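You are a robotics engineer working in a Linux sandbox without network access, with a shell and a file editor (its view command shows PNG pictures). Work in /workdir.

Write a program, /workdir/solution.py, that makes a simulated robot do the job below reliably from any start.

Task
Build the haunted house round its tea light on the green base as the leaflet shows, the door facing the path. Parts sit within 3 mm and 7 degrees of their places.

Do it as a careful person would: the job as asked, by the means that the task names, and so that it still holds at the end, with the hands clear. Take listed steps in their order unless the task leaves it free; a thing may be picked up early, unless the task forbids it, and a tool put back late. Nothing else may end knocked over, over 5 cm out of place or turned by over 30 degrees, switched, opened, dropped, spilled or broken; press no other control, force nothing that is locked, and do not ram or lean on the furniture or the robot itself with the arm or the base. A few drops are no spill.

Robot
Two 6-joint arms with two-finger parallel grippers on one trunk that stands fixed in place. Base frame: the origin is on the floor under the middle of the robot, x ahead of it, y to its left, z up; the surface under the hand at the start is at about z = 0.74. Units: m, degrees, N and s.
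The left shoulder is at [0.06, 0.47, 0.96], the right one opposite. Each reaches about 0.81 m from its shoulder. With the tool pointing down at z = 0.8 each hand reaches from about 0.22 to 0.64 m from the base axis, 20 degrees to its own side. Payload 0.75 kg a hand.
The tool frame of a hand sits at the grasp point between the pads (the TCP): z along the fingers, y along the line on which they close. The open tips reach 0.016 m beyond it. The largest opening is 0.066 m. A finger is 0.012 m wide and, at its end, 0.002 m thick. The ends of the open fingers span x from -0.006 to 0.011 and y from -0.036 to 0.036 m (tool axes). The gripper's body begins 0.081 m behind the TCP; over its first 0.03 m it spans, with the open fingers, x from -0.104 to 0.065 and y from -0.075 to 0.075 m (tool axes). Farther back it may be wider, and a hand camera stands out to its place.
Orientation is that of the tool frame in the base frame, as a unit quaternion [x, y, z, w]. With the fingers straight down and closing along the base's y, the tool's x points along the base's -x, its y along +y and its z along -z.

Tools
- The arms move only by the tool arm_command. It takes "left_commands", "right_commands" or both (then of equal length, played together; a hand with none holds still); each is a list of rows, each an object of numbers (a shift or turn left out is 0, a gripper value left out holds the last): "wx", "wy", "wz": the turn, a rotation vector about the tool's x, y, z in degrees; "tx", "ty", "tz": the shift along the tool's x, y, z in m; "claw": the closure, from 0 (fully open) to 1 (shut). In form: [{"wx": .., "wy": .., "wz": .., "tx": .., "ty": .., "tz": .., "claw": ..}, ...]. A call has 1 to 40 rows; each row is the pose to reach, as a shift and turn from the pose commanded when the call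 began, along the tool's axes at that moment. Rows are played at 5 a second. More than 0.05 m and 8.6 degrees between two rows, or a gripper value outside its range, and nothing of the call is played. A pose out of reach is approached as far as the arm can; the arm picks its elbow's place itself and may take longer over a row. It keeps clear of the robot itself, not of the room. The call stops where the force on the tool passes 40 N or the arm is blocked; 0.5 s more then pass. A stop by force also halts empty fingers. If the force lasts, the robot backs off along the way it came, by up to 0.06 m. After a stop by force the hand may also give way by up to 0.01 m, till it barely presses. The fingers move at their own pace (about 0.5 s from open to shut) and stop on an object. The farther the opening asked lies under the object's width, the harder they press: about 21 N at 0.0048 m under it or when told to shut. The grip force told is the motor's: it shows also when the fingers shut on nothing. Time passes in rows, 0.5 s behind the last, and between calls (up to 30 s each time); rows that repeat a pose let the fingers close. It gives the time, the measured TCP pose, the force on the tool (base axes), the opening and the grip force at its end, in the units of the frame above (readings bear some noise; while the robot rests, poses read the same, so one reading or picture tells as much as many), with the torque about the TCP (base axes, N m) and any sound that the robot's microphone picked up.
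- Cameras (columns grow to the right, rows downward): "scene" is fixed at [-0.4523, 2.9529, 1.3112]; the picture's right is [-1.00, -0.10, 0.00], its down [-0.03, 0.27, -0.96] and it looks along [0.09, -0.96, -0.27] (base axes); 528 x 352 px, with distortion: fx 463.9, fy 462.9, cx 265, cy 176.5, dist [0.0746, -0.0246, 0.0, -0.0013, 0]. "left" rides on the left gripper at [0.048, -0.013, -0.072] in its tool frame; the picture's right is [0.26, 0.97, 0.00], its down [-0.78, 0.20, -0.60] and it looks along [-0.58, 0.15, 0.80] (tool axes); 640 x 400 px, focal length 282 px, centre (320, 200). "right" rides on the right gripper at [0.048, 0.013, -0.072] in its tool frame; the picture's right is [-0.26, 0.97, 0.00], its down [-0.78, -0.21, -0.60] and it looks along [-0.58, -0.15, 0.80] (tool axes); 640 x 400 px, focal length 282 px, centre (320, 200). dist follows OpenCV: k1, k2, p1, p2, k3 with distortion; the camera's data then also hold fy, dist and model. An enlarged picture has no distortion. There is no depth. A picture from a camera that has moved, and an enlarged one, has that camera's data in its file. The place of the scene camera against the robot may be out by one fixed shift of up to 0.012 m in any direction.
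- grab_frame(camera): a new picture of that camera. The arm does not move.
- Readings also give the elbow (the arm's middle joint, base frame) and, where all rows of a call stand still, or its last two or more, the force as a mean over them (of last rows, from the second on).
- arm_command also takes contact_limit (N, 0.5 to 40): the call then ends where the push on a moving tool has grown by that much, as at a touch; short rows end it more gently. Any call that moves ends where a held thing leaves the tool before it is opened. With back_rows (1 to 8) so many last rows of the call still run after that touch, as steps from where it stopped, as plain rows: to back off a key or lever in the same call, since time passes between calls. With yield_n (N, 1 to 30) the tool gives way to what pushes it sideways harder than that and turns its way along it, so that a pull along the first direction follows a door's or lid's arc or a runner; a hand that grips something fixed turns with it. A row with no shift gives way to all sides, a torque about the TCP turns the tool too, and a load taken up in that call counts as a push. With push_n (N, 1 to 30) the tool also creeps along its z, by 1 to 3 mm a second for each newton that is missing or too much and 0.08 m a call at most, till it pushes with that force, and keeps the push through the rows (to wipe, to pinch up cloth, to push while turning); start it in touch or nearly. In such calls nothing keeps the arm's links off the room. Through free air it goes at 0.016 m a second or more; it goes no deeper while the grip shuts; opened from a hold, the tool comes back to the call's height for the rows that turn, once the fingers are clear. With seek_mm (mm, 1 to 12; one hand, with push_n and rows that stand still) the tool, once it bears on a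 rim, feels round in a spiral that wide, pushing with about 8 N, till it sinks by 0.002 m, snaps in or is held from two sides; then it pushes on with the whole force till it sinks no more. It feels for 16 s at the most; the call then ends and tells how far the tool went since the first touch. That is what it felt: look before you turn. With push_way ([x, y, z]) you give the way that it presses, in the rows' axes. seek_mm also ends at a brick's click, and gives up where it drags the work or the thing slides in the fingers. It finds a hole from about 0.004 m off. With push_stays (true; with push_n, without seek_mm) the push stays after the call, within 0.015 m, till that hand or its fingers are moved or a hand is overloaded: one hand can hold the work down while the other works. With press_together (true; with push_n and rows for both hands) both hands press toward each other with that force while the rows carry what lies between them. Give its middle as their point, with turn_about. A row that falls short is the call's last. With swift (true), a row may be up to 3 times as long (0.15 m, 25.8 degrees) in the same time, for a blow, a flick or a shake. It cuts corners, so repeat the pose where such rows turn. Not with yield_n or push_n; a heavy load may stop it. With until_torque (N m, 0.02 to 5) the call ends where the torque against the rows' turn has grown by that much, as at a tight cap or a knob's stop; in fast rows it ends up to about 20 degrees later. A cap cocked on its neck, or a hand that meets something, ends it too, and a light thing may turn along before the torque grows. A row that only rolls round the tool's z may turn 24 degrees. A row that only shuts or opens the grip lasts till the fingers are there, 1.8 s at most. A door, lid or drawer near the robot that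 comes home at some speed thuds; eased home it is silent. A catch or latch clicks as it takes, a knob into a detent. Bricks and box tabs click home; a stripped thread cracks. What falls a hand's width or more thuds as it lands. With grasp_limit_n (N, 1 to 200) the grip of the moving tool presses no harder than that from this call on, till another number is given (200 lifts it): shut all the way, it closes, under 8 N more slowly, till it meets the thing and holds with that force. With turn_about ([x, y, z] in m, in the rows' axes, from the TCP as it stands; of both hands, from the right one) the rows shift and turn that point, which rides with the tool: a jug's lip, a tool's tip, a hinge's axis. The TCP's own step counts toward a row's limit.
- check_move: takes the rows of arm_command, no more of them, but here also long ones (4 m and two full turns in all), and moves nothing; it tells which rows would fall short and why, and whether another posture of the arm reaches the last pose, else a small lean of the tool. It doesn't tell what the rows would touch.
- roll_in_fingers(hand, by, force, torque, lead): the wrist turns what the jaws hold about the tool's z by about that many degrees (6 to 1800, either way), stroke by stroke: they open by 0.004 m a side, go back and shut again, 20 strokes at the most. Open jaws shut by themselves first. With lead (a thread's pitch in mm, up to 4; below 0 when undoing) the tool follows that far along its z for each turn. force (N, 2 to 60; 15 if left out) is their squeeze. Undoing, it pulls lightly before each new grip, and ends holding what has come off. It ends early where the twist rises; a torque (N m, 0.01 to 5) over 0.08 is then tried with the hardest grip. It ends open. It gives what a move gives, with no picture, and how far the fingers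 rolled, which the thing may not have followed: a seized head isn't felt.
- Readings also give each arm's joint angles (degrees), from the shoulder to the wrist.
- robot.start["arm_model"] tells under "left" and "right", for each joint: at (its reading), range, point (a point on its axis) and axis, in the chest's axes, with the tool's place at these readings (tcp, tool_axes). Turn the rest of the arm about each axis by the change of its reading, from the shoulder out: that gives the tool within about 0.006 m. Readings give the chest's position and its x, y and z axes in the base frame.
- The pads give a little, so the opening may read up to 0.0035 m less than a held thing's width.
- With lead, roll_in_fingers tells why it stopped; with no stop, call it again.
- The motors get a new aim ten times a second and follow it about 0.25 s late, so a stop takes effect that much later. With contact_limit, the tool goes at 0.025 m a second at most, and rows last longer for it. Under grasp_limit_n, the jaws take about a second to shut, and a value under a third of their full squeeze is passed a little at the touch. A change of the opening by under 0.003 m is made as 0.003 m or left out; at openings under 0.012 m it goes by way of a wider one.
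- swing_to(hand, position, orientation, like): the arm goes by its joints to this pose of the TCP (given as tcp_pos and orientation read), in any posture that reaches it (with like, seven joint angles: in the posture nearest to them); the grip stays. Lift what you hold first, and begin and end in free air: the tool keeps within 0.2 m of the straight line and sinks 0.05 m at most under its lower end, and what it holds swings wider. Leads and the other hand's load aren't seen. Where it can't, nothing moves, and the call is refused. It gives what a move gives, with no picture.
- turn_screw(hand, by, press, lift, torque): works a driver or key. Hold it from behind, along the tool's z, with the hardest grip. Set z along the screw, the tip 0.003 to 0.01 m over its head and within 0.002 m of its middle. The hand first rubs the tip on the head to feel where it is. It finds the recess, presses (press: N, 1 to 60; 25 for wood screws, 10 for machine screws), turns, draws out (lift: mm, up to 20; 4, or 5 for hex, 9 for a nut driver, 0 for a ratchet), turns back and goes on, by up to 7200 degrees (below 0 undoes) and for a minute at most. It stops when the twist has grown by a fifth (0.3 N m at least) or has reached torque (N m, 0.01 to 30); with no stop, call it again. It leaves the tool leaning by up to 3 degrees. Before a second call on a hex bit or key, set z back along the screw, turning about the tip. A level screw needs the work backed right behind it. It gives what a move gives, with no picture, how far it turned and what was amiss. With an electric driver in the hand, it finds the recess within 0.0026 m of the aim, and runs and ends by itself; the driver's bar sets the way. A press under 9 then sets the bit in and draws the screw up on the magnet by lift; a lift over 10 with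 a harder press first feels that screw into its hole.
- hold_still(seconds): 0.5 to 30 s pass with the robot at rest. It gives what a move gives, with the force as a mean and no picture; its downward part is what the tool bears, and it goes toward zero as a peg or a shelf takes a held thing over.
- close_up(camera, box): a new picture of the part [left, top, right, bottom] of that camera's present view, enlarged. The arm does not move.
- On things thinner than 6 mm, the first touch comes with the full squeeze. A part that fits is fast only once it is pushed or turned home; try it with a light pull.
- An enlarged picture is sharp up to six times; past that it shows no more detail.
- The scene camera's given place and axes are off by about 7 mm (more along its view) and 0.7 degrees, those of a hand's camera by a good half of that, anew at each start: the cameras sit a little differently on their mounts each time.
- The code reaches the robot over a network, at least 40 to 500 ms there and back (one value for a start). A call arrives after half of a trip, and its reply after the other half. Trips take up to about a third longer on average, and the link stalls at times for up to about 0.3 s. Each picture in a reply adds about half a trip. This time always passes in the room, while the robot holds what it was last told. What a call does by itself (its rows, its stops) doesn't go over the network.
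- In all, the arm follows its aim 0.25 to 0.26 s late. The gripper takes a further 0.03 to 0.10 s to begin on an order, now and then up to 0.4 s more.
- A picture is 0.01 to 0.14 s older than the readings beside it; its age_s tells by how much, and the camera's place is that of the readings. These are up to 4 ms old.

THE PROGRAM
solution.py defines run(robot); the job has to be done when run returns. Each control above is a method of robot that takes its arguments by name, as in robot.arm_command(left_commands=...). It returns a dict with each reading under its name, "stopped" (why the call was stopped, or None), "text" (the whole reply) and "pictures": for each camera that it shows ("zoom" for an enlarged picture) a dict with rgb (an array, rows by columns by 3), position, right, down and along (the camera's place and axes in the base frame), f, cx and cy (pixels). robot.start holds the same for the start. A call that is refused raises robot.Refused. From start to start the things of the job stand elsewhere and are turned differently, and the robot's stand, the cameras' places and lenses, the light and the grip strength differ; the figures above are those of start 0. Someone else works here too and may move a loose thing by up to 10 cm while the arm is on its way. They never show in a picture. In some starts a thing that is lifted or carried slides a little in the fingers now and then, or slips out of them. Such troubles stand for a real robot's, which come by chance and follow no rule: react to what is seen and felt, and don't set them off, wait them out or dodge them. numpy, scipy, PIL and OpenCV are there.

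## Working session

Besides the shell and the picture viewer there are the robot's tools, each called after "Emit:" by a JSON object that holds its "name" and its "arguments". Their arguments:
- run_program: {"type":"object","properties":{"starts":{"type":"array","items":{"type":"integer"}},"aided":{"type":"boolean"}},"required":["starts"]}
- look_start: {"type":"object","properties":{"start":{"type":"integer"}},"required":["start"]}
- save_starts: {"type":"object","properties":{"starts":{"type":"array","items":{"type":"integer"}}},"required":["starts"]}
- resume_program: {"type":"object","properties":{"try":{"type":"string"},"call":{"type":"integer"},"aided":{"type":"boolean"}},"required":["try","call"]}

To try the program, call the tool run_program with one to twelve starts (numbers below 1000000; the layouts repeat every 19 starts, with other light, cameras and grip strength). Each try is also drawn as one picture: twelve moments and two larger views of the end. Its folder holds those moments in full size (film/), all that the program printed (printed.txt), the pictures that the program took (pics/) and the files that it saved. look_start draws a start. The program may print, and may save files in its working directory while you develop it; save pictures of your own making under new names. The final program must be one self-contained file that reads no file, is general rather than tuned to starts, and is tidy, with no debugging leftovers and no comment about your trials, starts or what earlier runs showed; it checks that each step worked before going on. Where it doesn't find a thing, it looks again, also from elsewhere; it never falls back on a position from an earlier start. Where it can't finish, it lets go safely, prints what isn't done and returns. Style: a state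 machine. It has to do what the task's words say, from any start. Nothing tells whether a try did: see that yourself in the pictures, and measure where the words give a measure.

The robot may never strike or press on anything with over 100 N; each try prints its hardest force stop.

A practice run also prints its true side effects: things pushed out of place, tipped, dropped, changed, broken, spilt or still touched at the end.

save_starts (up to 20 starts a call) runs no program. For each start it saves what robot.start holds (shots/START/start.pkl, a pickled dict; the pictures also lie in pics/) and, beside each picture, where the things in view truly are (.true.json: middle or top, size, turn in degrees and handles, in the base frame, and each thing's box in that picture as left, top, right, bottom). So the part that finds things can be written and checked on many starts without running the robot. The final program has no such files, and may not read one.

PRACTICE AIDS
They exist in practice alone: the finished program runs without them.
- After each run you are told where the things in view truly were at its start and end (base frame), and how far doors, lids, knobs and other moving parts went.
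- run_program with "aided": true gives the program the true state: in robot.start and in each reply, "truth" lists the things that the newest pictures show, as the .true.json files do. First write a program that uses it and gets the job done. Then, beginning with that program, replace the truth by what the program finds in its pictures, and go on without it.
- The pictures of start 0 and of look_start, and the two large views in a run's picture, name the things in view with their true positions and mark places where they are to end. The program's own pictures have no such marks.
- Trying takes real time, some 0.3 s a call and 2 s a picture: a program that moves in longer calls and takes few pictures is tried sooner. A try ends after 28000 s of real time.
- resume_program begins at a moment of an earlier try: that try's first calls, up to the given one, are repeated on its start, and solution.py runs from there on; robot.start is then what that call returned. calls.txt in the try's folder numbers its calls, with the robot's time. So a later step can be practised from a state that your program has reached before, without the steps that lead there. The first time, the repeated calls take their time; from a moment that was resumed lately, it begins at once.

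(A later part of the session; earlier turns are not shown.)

View /workdir/pics/a.png

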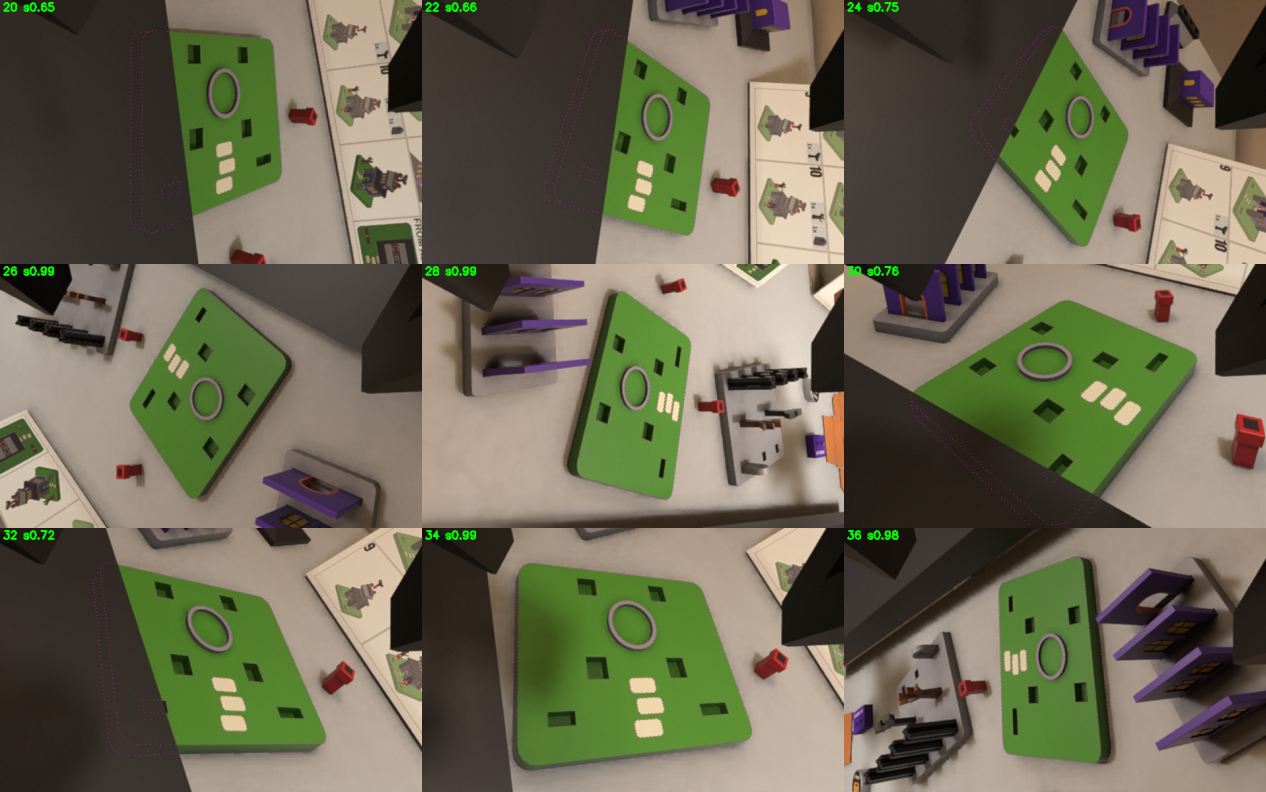

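```bash
cd /workdir; wc -l src/*.py; cat src/build.sh; cat src/a_geo.py src/b_shape.py
```

```text
   128 src/a_geo.py
   146 src/b_shape.py
   134 src/c_body.py
   208 src/d_kit.py
   299 src/e_vis.py
   246 src/f_arm.py
   175 src/g_room.py
   369 src/h_plan.py
   191 src/i_scout.py
   285 src/j_build.py
    27 src/x_noise.py
    37 src/x_survey.py
    64 src/z_record.py
  2309 total
#!/bin/bash
# build.sh [dev]  -> ../solution.py
cd /workdir/src; (cat a_geo.py; for f in b_shape.py c_body.py d_kit.py e_vis.py f_arm.py g_room.py h_plan.py i_scout.py j_build.py ${1:+z_record.py}; do echo; echo; sed '0,/^#---/d' $f; done) > ../solution.py
"""Builds the haunted house on its green base with two arms and their hand cameras.

Things are found by fitting their edges in the pictures. The arms calibrate themselves on the
base, slide it to where both reach it, and then set in one part after another, in the order
of the leaflet. Lengths are in metres and angles in radians, but shapes are drawn in mm.
"""
import contextlib
import copy
import functools
import itertools

import cv2
import numpy as np
from numpy.lib.stride_tricks import sliding_window_view
from scipy.linalg import block_diag
from scipy.spatial import ConvexHull, Delaunay
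from scipy.spatial.distance import cdist
from scipy.spatial.transform import Rotation

MM = 0.001
DEG = np.pi / 180
TABLE = 0.74
UP = np.array([0.0, 0.0, 1.0])


# ---------------------------------------------------------------- frames

def rotation(axis, angle):
    R = np.zeros(np.shape(angle) + (3, 3))
    i, j = (axis + 1) % 3, (axis + 2) % 3
    R[..., axis, axis] = 1
    R[..., i, i] = R[..., j, j] = np.cos(angle)
    R[..., j, i], R[..., i, j] = np.sin(angle), -np.sin(angle)
    return R


def rx(angle):
    return rotation(0, angle)


def ry(angle):
    return rotation(1, angle)


def rz(angle):
    return rotation(2, angle)


def frame(R, p=(0, 0, 0)):
    T = np.zeros(np.broadcast_shapes(np.shape(R)[:-2], np.shape(p)[:-1]) + (4, 4))
    T[..., :3, :3], T[..., :3, 3], T[..., 3, 3] = R, p, 1
    return T


def shift(p):
    return frame(np.eye(3), p)


def raised(T, height):
    return shift(np.multiply.outer(height, UP)) @ T


def inv(T):
    R = np.swapaxes(T[..., :3, :3], -1, -2)
    return frame(R, -(R @ T[..., :3, 3:])[..., 0])


def apply(T, points):
    """The points as the frame T carries them; many frames give as many sets of points."""
    origin = T[:3, 3] if T.ndim == 2 else T[..., None, :3, 3]
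    return np.asarray(points) @ np.swapaxes(T[..., :3, :3], -1, -2) + origin


def twist(v):
    """The frame that is shifted by v[:3] and turned by the rotation vector v[3:]."""
    return frame(Rotation.from_rotvec(v[..., 3:]).as_matrix(), v[..., :3])


def untwist(T):
    return np.concatenate([T[..., :3, 3], Rotation.from_matrix(T[..., :3, :3]).as_rotvec()], -1)


def adjoint(T):
    """Turns a twist in T's own frame into one in the frame that T is given in."""
    R = T[:3, :3]
    return np.block([[R, np.cross(T[:3, 3], R.T).T], [np.zeros((3, 3)), R]])


def norm(v):
    return np.linalg.norm(v, axis=-1)


def unit(v):
    v = np.asarray(v, float)
    return v / np.maximum(norm(v), 1e-12)[..., None]


def yaw_of(T):
    return np.arctan2(T[..., 1, 0], T[..., 0, 0])


def lean_of(T):
    return np.arccos(np.clip(T[..., 2, 2], -1, 1))


def wrap(angle):
    return (angle + np.pi) % (2 * np.pi) - np.pi


def levelled(T):
    """The frame set flat on the table."""
    return frame(rz(yaw_of(T)), np.r_[T[:2, 3], TABLE])


def grid(*axes):
    """All combinations of these values, one a row."""
    return np.stack(np.meshgrid(*axes, indexing='ij'), -1).reshape(-1, len(axes))


def spread(shifts, turns):
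    """The covariance of a pose from its deviations along and about x, y, z in mm and degrees."""
    return np.diag(np.square(np.r_[np.ones(3) * shifts * MM, np.ones(3) * turns * DEG]))


def level_spread(pose, along, about, up=0.5, lean=0.2):
    """Such a covariance, in the pose's own frame, for deviations on the table."""
    R = adjoint(frame(pose[:3, :3].T))
    return R @ spread((along, along, up), (lean, lean, about)) @ R.T
from a_geo import *
#---
# ---------------------------------------------------------------- shapes

def rect(w, d, x=0.0, y=0.0, r=0.0):
    """The outline of a rectangle about (x, y), with corners rounded by r."""
    out = []
    for k, (sx, sy) in enumerate([(1, 1), (-1, 1), (-1, -1), (1, -1)]):
        for a in (k + np.linspace(0, 1, 5 if r else 1)) * np.pi / 2:
            out.append([x + sx * (w / 2 - r) + r * np.cos(a), y + sy * (d / 2 - r) + r * np.sin(a)])
    return np.array(out)


def circle(r, x=0.0, y=0.0, n=32):
    a = np.arange(n) * 2 * np.pi / n
    return np.c_[x + r * np.cos(a), y + r * np.sin(a)]


def arch(w, bottom, top, x=0.0):
    bow = circle(w / 2, x, top - w / 2, 20)[:11]
    return np.vstack([[x + w / 2, bottom], bow, [x - w / 2, bottom]])


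def mirrored(half):
    """An outline from its right half, listed from the bottom up."""
    half = np.array(half, float)
    return np.vstack([half, half[half[:, 0] > 0][::-1] * [-1, 1]])


def level(outline, z):
    return np.c_[outline, np.full(len(outline), float(z))]


def upright(outline, y):
    return np.c_[outline[:, 0], np.full(len(outline), float(y)), outline[:, 1]]


def area_normal(ring):
    return unit(np.cross(ring, np.roll(ring, -1, 0)).sum(0))


class Shape:
    """A body as edges to find in pictures and as convex lumps that hide and collide."""

    def __init__(self):
        self.edges = np.zeros((0, 4, 3))        # two ends and the normals of the two faces
        self.marked = np.zeros(0, bool)         # shows even where it is no outline
        self.lumps = []                         # corners of each
        self.planes, self.starts = np.zeros((0, 4)), []

    def add_edges(self, a, b, n1, n2, marked=None):
        rows = np.stack(np.broadcast_arrays(a * MM, b * MM, n1, n2), 1)
        if marked is None:
            marked = (rows[:, 2] * rows[:, 3]).sum(1) < np.cos(35 * DEG)
        self.edges = np.concatenate([self.edges, rows])
        self.marked = np.r_[self.marked, np.broadcast_to(marked, len(rows))]

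    def add_lumps(self, lumps, planes, starts):
        self.starts += [len(self.planes) + k for k in starts]
        self.planes = np.vstack([self.planes, planes])
        self.lumps += lumps
        self.corners = np.vstack(self.lumps)
        self.low, self.high = self.corners.min(0), self.corners.max(0)
        self.middle = (self.low + self.high) / 2
        self.radius = norm(self.corners - self.middle).max()
        return self

    def lump(self, *rings):
        points = np.vstack(rings) * MM
        hull = ConvexHull(points)
        box = np.r_[np.c_[np.eye(3), -points.max(0)], np.c_[-np.eye(3), points.min(0)]]
        planes = np.unique(np.r_[hull.equations, box].round(6), axis=0)
        return self.add_lumps([points[hull.vertices]], planes, [0])

    def loft(self, *rings, ends=(True, True), marked=None, convex=True):
        """The body through these outlines, which follow each other along their normal."""
        rings = np.array(rings)
        if area_normal(rings[0]) @ (rings[-1].mean(0) - rings[0].mean(0)) < 0:
            rings = rings[:, ::-1]
        ahead = np.roll(rings, -1, 1)
        sides = unit(np.cross(ahead[:-1] - rings[1:], ahead[1:] - rings[:-1]))
        faces = [-area_normal(rings[0])] + list(sides) + [area_normal(rings[-1])]
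        for k in range(len(rings)):
            if (k > 0 or ends[0]) and (k < len(rings) - 1 or ends[1]):
                self.add_edges(rings[k], ahead[k], faces[k], faces[k + 1], marked)
        for k, side in enumerate(sides):
            self.add_edges(rings[k], rings[k + 1], side, np.roll(side, 1, 0), marked)
        return self.lump(*rings) if convex else self

    def cutout(self, outline, thickness):
        """A flat figure that stands in the x-z plane."""
        front, back = upright(outline, -thickness / 2), upright(outline, thickness / 2)
        self.loft(front, back, convex=False)
        for corners in Delaunay(outline).simplices:
            middle = tuple(outline[corners].mean(0))
            if cv2.pointPolygonTest(outline.astype(np.float32), middle, True) > 0.05:
                self.lump(front[corners], back[corners])
        return self

    def mark(self, ring, normal=UP, closed=True):
        """An outline on a face: paint, or the rim of a socket."""
        a, b = (ring, np.roll(ring, -1, 0)) if closed else (ring[:-1], ring[1:])
        self.add_edges(a, b, normal, normal, True)
        return self

    def mark_faces(self, outline, y, turn=0.0, closed=True):
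        """The same outline on the front and on the back."""
        for k in (-1, 1):
            self.mark(upright(outline, k * y) @ rz(turn).T, k * rz(turn)[:, 1], closed)
        return self

    def join(self, other, pose):
        """Takes in another shape that stands at this pose."""
        edges = other.edges @ pose[:3, :3].T
        edges[:, :2] += pose[:3, 3]
        self.edges, self.marked = np.r_[self.edges, edges], np.r_[self.marked, other.marked]
        return self.add_lumps([apply(pose, c) for c in other.lumps], other.planes @ inv(pose), other.starts)

    def clearance(self, points, enough=0.06):
        """About how far these points lie outside the body, exactly only up to `enough`."""
        gap = np.maximum(self.low - points, points - self.high).max(-1)
        near = gap < enough
        if near.any():
            each = points[near] @ self.planes[:, :3].T + self.planes[:, 3]
            gap[near] = np.maximum.reduceat(each, self.starts, 1).min(1)
        return gap

    def hides(self, eye, points, margin):
        """Which points lie behind the body, grown by margin, as seen from eye."""
        rays = points - eye
        nearest = np.clip(rays @ (self.middle - eye) / (rays * rays).sum(1), 0, 1)
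        hidden = norm(eye + nearest[:, None] * rays - self.middle) < self.radius + 2 * abs(margin)
        if hidden.any():
            rate = rays[hidden] @ self.planes[:, :3].T
            rate[np.abs(rate) < 1e-12] = 1e-12
            t = (margin - self.planes[:, :3] @ eye - self.planes[:, 3]) / rate
            enter = np.maximum.reduceat(np.where(rate < 0, t, 0.0), self.starts, 1)
            leave = np.minimum.reduceat(np.where(rate > 0, t, 1.0), self.starts, 1)
            hidden[hidden] = (np.maximum(enter, 0) < np.minimum(leave, 1)).any(1)
        return hidden

    def filling(self, step):
        """Points of a grid of about that step which lie in the body."""
        counts = np.ceil((self.high - self.low) / step).astype(int)
        points = grid(*[np.linspace(a, b, 2 * n + 1)[1::2] for a, b, n in zip(self.low, self.high, counts)])
        return points[self.clearance(points) < 0]
```

```bash
cd /workdir; cat src/c_body.py src/d_kit.py
```

```text
from b_shape import *
#---
# ---------------------------------------------------------------- the robot's geometry

SIDES = ('left', 'right')
OUTWARD = {'left': 1, 'right': -1}
SHOULDER = {side: np.array([0.06, 0.47 * OUTWARD[side], 0.96]) for side in SIDES}
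UPPER, UPPER_BEND, FORE, HAND = 0.3059, 11.22 * DEG, 0.3, 0.2
MOUNT = {'left': twist(np.r_[0.0483, -0.0129, -0.07245, np.radians([-31.16, -23.97, 72.44])]),
         'right': twist(np.r_[0.0483, 0.0129, -0.07245, np.radians([-25.67, -33.42, 100.85])])}
FOCAL = 282.0
DOWN = np.diag([-1.0, 1.0, -1.0])
WIDEST = 0.066
PAD = np.array([0.003, 0.0, 0.008])             # where the fingers hold, in the tool's frame
FINGER = np.array([[16.4, -2, 8.5, 1], [-20, -14, 15.6, 17.6], [-45, -26, 26, 25], [-75, -26, 26, 25]])
JOINT_RANGE = np.radians([[-130, -90, 32, -168, 12, -168], [130, 69.8, 151, 168, 120, 168]])
JOINT_EASE = np.radians([10, 8, 26, 10, 22, 10])


def ease(q):
    """How well an arm works in these postures: 1 at best, below 0 where it doesn't."""
    return np.minimum((np.minimum(q - JOINT_RANGE[0], JOINT_RANGE[1] - q) / JOINT_EASE).min(-1), 1)


def motion(at, points, axes):
    """The twists, in the frame `at`, of unit turns about these axes: one column each."""
    R = at[:3, :3]
    return np.c_[np.cross(axes, at[:3, 3] - points) @ R, axes @ R].T


class Chain:
    """An arm's geometry, with the errors of its joints' zeros, its camera's mount and its shoulder."""

    def __init__(self, side, errors=np.zeros(18)):
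        self.zeros = errors[:6]
        self.mount = twist(errors[6:12]) @ MOUNT[side]
        self.root = shift(SHOULDER[side]) @ twist(errors[12:])

    def links(self, q):
        """The tool's frame, and for each joint a point on its axis and the axis' direction."""
        q = np.moveaxis(q + self.zeros, -1, 0)
        turned = self.root[:3, :3] @ rz(q[0])
        fore = turned @ ry(q[1] + q[2])
        rolled = fore @ rz(q[3])
        R = rolled @ ry(q[4]) @ rz(q[5])
        elbow = self.root[:3, 3] + (turned @ ry(q[1] + UPPER_BEND))[..., 2] * UPPER
        wrist = elbow + fore[..., 2] * FORE
        shoulder = np.broadcast_to(self.root[:3, 3], wrist.shape)
        axes = [turned[..., 2], turned[..., 1], turned[..., 1], fore[..., 2], rolled[..., 1], R[..., 2]]
        return (frame(R, wrist + HAND * R[..., 2]),
                np.stack([shoulder, shoulder, elbow, wrist, wrist, wrist], -2), np.stack(axes, -2))

    def tool(self, q):
        return self.links(q)[0]

    def joints(self, T):
        """Joint angles for tool frames, elbow up; the arm is stretched out where it can't reach."""
        T = inv(self.root) @ T
        w = T[..., :3, 3] - HAND * T[..., :3, 2]
        bend = np.arccos(np.clip(((w * w).sum(-1) - UPPER ** 2 - FORE ** 2) / (2 * UPPER * FORE), -1, 1))
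        turn = np.arctan2(w[..., 1], w[..., 0])
        lift = np.arctan2(norm(w[..., :2]), w[..., 2]) - np.arctan2(FORE * np.sin(bend), UPPER + FORE * np.cos(bend))
        M = ry(-lift - bend) @ rz(-turn) @ T[..., :3, :3]
        return np.stack([turn, lift - UPPER_BEND, bend + UPPER_BEND, np.arctan2(M[..., 1, 2], M[..., 0, 2]),
                         lean_of(M), np.arctan2(M[..., 2, 1], -M[..., 2, 0])], -1) - self.zeros

    def sharpen(self, q, T):
        """The joint angles that agree best with their readings q and with the tool frame read, T."""
        tool, points, axes = self.links(q)
        J, doubt = motion(tool, points, axes), spread(0.13, 0.055)
        return q + J.T @ np.linalg.solve(J @ J.T + doubt / (0.03 * DEG) ** 2, untwist(inv(tool) @ T))

    def body(self, q, balls):
        """Where a hand's balls and those of its forearm are in these postures, and their radii."""
        tool, points, axes = self.links(q)
        back = np.arange(1, 5)[:, None] * 0.06
        fore = points[..., None, 3, :] - back * axes[..., None, 3, :]
        return np.concatenate([apply(tool, balls[:, :3]), fore], -2), np.r_[balls[:, 3], [0.045] * len(back)]

    def looking(self, eye, point, roll=0.0):
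        """The postures in which the camera at `eye` has the point in the part of its view that
        the fingers leave free."""
        ahead = unit(point - eye)
        left = unit(np.cross(UP, ahead))
        R = np.stack([left, np.cross(ahead, left), ahead], -1) @ rz(roll) @ rx(-17 * DEG)
        return self.joints(frame(R, eye) @ inv(self.mount))

    def lookouts(self, point, distances, heights):
        """Postures with ease that look at the point from these distances and heights (degrees)."""
        sideways = np.radians(np.arange(-90, 91, 22.5))
        far, high, bearing, roll = grid(distances, np.radians(heights), sideways, sideways[::2]).T
        home = self.root[:3, 3] - point
        eyes = point + far[:, None] * (rz(np.arctan2(home[1], home[0]) + bearing) @ ry(-high))[..., 0]
        postures = self.looking(eyes, point, roll)
        return postures[ease(postures) > 0.3]


def above(tools, height):
    """The tool frames, each raised as far as needed to keep its fingertips at this height."""
    tips = apply(tools, np.array([[x, 0, FINGER[0, 0]] for x in FINGER[0, 1:3]]) * MM)
    return raised(tools, np.maximum(height - tips[..., 2].min(-1), 0))


@functools.lru_cache
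def finger_shape(opening):
    """The fingers as they hide things from the cameras."""
    shape = Shape()
    for k in (-1, 1):
        rings = [level(rect(b - a, t, (a + b) / 2, k * (opening / MM + t) / 2), z) for z, a, b, t in FINGER]
        shape.lump(*rings[:2]).lump(*rings[1:])
    return shape


def arm_shape(opening, elbow):
    """A hand and its forearm, in the tool's frame."""
    shape = Shape().join(finger_shape(opening), np.eye(4))
    for outline, front, back in ((rect(50, 156), -72, -120), (rect(182, 66, -17), -68, -128), (rect(90, 90), -120, -240)):
        shape.lump(level(outline, front), level(outline, back))
    cube = grid(*[(-35, 35)] * 3)
    return shape.lump(cube - UP * HAND / MM, cube + elbow / MM)


@functools.lru_cache
def hand_balls(opening):
    """Balls (x, y, z, radius) in the tool's frame that cover a hand with its two cameras."""
    balls = [(0, y, -96, 24) for y in np.linspace(-55, 55, 6)]
    balls += [(x, y, -101, 26) for x in (-35, -60, -82) for y in (-10, 10)]
    balls += [(56, -14, -84, 19), (56, 14, -84, 19), (30, 0, -96, 22), *[(0, 0, z, 42) for z in (-130, -165, -200)]]
    for z in (16.4, 11, 5, -2, -10, -19, -29, -40, -52, -66):
        a, b, t = (np.interp(-z, -FINGER[:, 0], FINGER[:, k]) for k in (1, 2, 3))
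        r = min(t / 2, 6)
        for x, y in grid(np.linspace(a + r / 2, b - r / 2, 3), np.unique([r, t - r])):
            balls += [(x, k * (opening / MM / 2 + y), min(z, 16.4 - r), r) for k in (-1, 1)]
    return np.array(balls) * MM
from c_body import *
#---
# ---------------------------------------------------------------- the kit

def spot(x=0.0, y=0.0, z=0.0, turn=0.0):
    """A frame given in mm and degrees about z."""
    return frame(rz(turn * DEG), np.array([x, y, z]) * MM)


def pinch(width, x=0.0, y=0.0, z=0.0, turn=0.0, cost=0.0, most=130, roll=0.0):
    """A place to hold a thing: the pads meet there along y, turned about z and rolled about x,
    and the hand may come in up to `most` degrees from straight above."""
    frames = [spot(x, y, z, turn) @ frame(rx(roll * DEG) @ ry(a * DEG) @ DOWN @ rz(flip)) @ shift(-PAD)
              for a in range(-most, most + 1, 10) for flip in (0, np.pi)]
    return [(T, width * MM, cost) for T in frames]


def resting_poses(shape, turns):
    """The ways in which the shape lies firmly on a table, over the origin; upright comes first."""
    centre, downs = shape.filling(shape.radius / 12).mean(0), [-UP]
    for plane in ConvexHull(shape.corners).equations:
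        down, depth = plane[:3], -plane[:3] @ centre - plane[3]
        flat = (shape.corners - centre) @ laid(down).T
        support = cv2.convexHull(flat[flat[:, 2] < 0.4 * MM - depth, :2].astype(np.float32))
        if (cv2.pointPolygonTest(support, (0, 0), True) > 0.09 * depth + 0.5 * MM
                and (turns[:, :3, :3] @ down @ np.transpose(downs)).max() < np.cos(12 * DEG)):
            downs.append(down)
    poses = [frame(laid(down)) @ shift(-shape.middle) for down in downs]
    return [raised(T, -apply(T, shape.corners)[:, 2].min()) for T in poses]


def laid(down):
    """A rotation that turns this direction down."""
    return ry(np.arccos(np.clip(-down[2], -1, 1))) @ rz(-np.arctan2(down[1], down[0]) * (abs(down[2]) < 0.999))


class Kind:
    """What all things of one kind share. Each stands on the origin of its frame, front to -y."""

    def __init__(self, name, shape, colours, turns=1, pinches=(), entry=10):
        self.name, self.shape, self.colours = name, shape, colours
        self.turns = frame(rz(np.arange(turns) * 2 * np.pi / turns))     # leave it the same
        self.entry = entry * MM                 # how far it goes into its seat
        grips = sum(pinches, [])
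        self.grips, self.widths, self.costs = (np.array([g[k] for g in grips]) for k in range(3))
        self.rests = resting_poses(shape, self.turns) if grips else [np.eye(4)]
        inner = shape.filling(10 * MM)
        outer = np.unique(np.r_[shape.corners, shape.edges[:, :2].mean(1)].round(3), axis=0)
        outer = outer[np.unique(np.floor(outer / (5 * MM)), axis=0, return_index=True)[1]]
        self.balls = np.r_[np.c_[inner, np.full(len(inner), 4 * MM)], np.c_[outer, np.full(len(outer), MM)]]


def peg(w, d, top):
    return [level(rect(w - 2.2, d - 2.2), 0), level(rect(w, d), 2.5), level(rect(w, d), top)]


def plate(w, d, r):
    return Shape().loft(level(rect(w, d, r=r), 0), level(rect(w, d, r=r), 14))


def base_kind():
    shape = plate(190, 150, 12)
    for x, y in grid((-36, 36), (-16, 56)):
        shape.mark(level(rect(17, 17, x, y), 14))
    shape.mark(level(circle(22.5, 0, 20), 18)).mark(level(circle(19.3, 0, 20), 18))
    shape.lump(level(circle(22.5, 0, 20, 16), 13), level(circle(22.5, 0, 20, 16), 18))
    for x, y in ((0, -30), (3, -45), (-2, -60)):
        shape.mark(level(rect(22, 11, x, y, 3), 14.4))
    shape.mark(level(rect(19, 9, -66, -50), 14)).mark(level(rect(27, 9, 62, -50), 14))
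    webs = [(55, 0, y, 90, 0) for y in (-16, 56)] + [(55, x, 20, 0, 0) for x in (-36, 36)]
    webs += [(50.5, x, y, 90, 0.2) for x, y in grid((-69.75, 69.75), (-16, 56))]
    webs += [(10.5, x, 69.75, 0, 0.25) for x in (-36, 36)] + [(20.5, x, -64.75, 0, 0.4) for x in (-66, 62)]
    kind = Kind('base', shape, ['green'], 1, [pinch(w, x, y, 8, turn, cost, 40) for w, x, y, turn, cost in webs])
    kind.grips, kind.rests = above(kind.grips @ shift(-6 * MM * UP), 8.5 * MM), kind.rests[:1]
    return kind


def leaflet_kind():
    sheet = Shape().loft(upright(rect(420, 297, 0, 148.5), 0), upright(rect(420, 297, 0, 148.5), 1))
    prints = [[(-194.5, 214.5), (-163.5, 239), (-107, 217), (-135, 191)], rect(88, 67.5, 150, 43, 5)]
    for outline in prints + [rect(400, 259.5, 0, 136), rect(200, 259.5, 0, 136), rect(400, 87, 0, 136.5)]:
        sheet.mark(upright(np.array(outline), 0), np.array([0.0, -1, 0]))
    return Kind('leaflet', Shape().join(sheet, frame(rx(-28.5 * DEG), (0, 0, 5 * MM))), ['green', 'cream'])


def post_rack_kind():
    shape = plate(170, 150, 5)
    for x in (10, 55):
        shape.mark(level(rect(13, 13, x, -58), 14))
    return Kind('post holder', shape, ['grey'])


def light_kind():
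    shape = Shape()
    shape.loft(*[level(circle(r), z) for r, z in ((17.5, 0), (18.5, 1), (18.5, 16), (17.5, 17))], marked=False)
    flame = ((2.3, 17), (4.3, 22.3), (3.7, 27.9), (0.6, 36))
    shape.loft(*[level(circle(r, n=12), z) for r, z in flame], marked=False)
    pinches = [pinch(37, z=15.5, turn=a, most=60) for a in range(0, 180, 30)]
    return Kind('tea light', shape, ['cream', 'orange'], 12, pinches, 4)


def post_kind():
    shape = Shape().loft(*peg(16, 16, 10), ends=(True, False))
    for w, x, y in [(8, 0, 0)] + [(5.1, x, y) for x, y in grid((-5.45, 5.45), (-5.45, 5.45))]:
        rings = [level(rect(w - less, w - less, x, y), z) for less, z in ((0, 10), (0, 74.1), (2.4, 76))]
        shape.loft(*rings, ends=(False, True))
    pinches = [pinch(16, z=z, turn=a, cost=cost) for a in (0, 90) for z, cost in ((62, 0), (68, 0.05), (45, 0.2))]
    return Kind('post', shape, ['dark'], 4, pinches)


def wall_pinches():
    return [pinch(5, z=55), pinch(5, z=60, cost=0.1), pinch(63, z=42, turn=90, cost=1)]


def wall_kind():
    shape = Shape().loft(level(rect(63, 5), 0), level(rect(63, 5), 64))
    for x in (-12, 12):
        shape.mark_faces(arch(19, 16, 50, x), 2.7)
    return Kind('window wall', shape, ['purple', 'orange'], 2, wall_pinches(), 66)


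def door_kind():
    doorway = arch(24, 0, 42.2)
    shape = Shape().cutout(np.vstack([doorway, [[-31.5, 0], [-31.5, 64], [31.5, 64], [31.5, 0]]]), 5)
    shape.mark_faces(arch(28, 0, 44.2), 2.7, closed=False)
    return Kind('door wall', shape, ['purple', 'orange'], 2, wall_pinches(), 66)


def storey_kind():
    skirt, box = rect(100, 100), rect(58, 44)
    shape = Shape().loft(level(skirt, 0), level(skirt, 9), level(box, 19))
    shape.loft(level(box, 19), level(box, 53.7), level(rect(55, 41), 56), ends=(False, True))
    for x in (-16, 0, 16):
        shape.mark_faces(arch(9, 26, 44, x), 22.2)
    shape.mark_faces(arch(9, 26, 44), 29.2, 90 * DEG).mark(level(rect(89.5, 89.5), 0), -UP)
    pinches = [pinch(44, z=44), pinch(58, z=44, turn=90, cost=0.25)]
    return Kind('upper storey', shape, ['purple', 'dark', 'orange'], 2, pinches, 6)


def roof_kind():
    eaves, ridge = rect(78, 56), rect(78, 20)
    shape = Shape().loft(level(eaves, 0), level(eaves, 9), level(ridge, 26))
    shape.loft(level(ridge, 26), level(ridge, 36), ends=(False, True))
    for w, d, x in ((13, 13, -26), (15, 9, 0), (13, 13, 26)):
        shape.mark(level(rect(w, d, x), 36))
    shape.mark(level(rect(59, 45), 0), -UP)
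    pinches = [pinch(20, z=34), pinch(56, z=11, cost=0.3)]
    return Kind('roof', shape, ['dark', 'grey'], 2, pinches, 6)


def chimney_kind():
    shape = Shape().loft(*peg(12, 12, 22), ends=(True, False))
    shape.loft(level(rect(15, 15), 22), level(rect(15, 15), 31.7)).mark(level(rect(9.6, 9.6), 32))
    pinches = [pinch(w, z=27, turn=a + b, cost=cost) for w, a, cost in ((15, 0, 0), (21, 45, 0.5)) for b in (0, 90)]
    pinches += [pinch(32, z=16, turn=a, cost=0.5, most=30, roll=90) for a in range(0, 360, 90)]
    return Kind('chimney', shape, ['red'], 4, pinches)


def bat_kind():
    wing = [(4.5, 11), (4.5, 42), (5, 44), (9, 42.6), (13, 48.4), (19, 47.4), (21, 53.4), (26, 58.2),
            (13, 62), (4.9, 54.3), (4.5, 62), (0, 57.3)]
    shape = Shape().loft(*peg(14, 8, 11)).cutout(mirrored(wing), 8)
    for x in (-2.2, 2.2):
        shape.mark_faces(circle(1.3, x, 53.4, 8), 4.2)
    pinches = [pinch(8, z=50), pinch(9, z=32, turn=90, cost=0.4)]
    return Kind('bat', shape, ['dark'], 1, pinches)


def tree_kind():
    outline = [(9, 11), (4.5, 37), (15.8, 46.6), (15.8, 48.4), (21.8, 57.9), (21.4, 59.7), (18.7, 59.6),
               (12.6, 50), (2.9, 42.7), (5.3, 66), (4.8, 67.8), (1.5, 67.9), (0.8, 65.5), (-1.8, 42.4),
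               (-10.1, 50.6), (-11.3, 63.7), (-14.4, 63.4), (-14, 52.5), (-22.2, 54.2), (-22.4, 51.4),
               (-16.4, 49.2), (-4.5, 37), (-9, 11)]
    shape = Shape().loft(*peg(18, 8, 11), ends=(True, False)).cutout(np.array(outline), 8)
    pinches = [pinch(8, z=40), pinch(8, 2, 0, 56, cost=0.1), pinch(8, -14, 0, 54, cost=0.2),
               pinch(8, 15, 0, 52, cost=0.3), pinch(11.5, z=30, turn=90, cost=0.6)]
    return Kind('tree', shape, ['brown'], 1, pinches)


def stone_kind():
    shape = Shape().loft(*peg(26, 8, 3), ends=(True, False)).cutout(arch(26, 2.5, 44), 8)
    cross = [(1.3, 19.6), (1.3, 31.6), (6.5, 31.6), (6.5, 34.4), (1.3, 34.4), (1.3, 38.5)]
    shape.mark_faces(mirrored(cross), 4.1)
    pinches = [pinch(8, z=35), pinch(8, z=40, cost=0.1), pinch(26, z=31, turn=90, cost=0.2)]
    return Kind('gravestone', shape, ['grey'], 1, pinches)


BASE, LEAFLET = base_kind(), leaflet_kind()
POST_RACK, WALL_RACK = post_rack_kind(), Kind('wall holder', plate(82, 130, 5), ['grey'])
LIGHT, POST, WALL, DOOR = light_kind(), post_kind(), wall_kind(), door_kind()
STOREY, ROOF, CHIMNEY = storey_kind(), roof_kind(), chimney_kind()
BAT, TREE, STONE = bat_kind(), tree_kind(), stone_kind()

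PLATES = BASE, POST_RACK, WALL_RACK
RACKED = {POST_RACK: [(POST, spot(x, 58, 4)) for x in (-66, -22, 22, 66)]
          + [(TREE, spot(-45, 0, 4)), (BAT, spot(40, 0, 4)), (STONE, spot(-55, -58, 4))],
          WALL_RACK: [(DOOR, spot(0, -48, 4))] + [(WALL, spot(0, y, 4)) for y in (-16, 16, 48)]}

# The leaflet's steps: each part, what it rests on, and where.
STEPS = [[(LIGHT, BASE, spot(0, 20, 14))],
         [(POST, BASE, spot(x, y, 4)) for x, y in grid((-36, 36), (-16, 56))],
         [(WALL, BASE, spot(x, y, 14, a)) for x, y, a in ((-36, 20, 90), (0, 56, 0), (36, 20, 90))],
         [(DOOR, BASE, spot(0, -16, 14))],
         [(STOREY, BASE, spot(0, 20, 74))],
         [(ROOF, STOREY, spot(0, 0, 50))],
         [(CHIMNEY, ROOF, spot(x, 0, 26)) for x in (-26, 26)],
         [(BAT, ROOF, spot(0, 0, 26))],
         [(TREE, BASE, spot(-66, -50, 4)), (STONE, BASE, spot(62, -50, 4))]]
```

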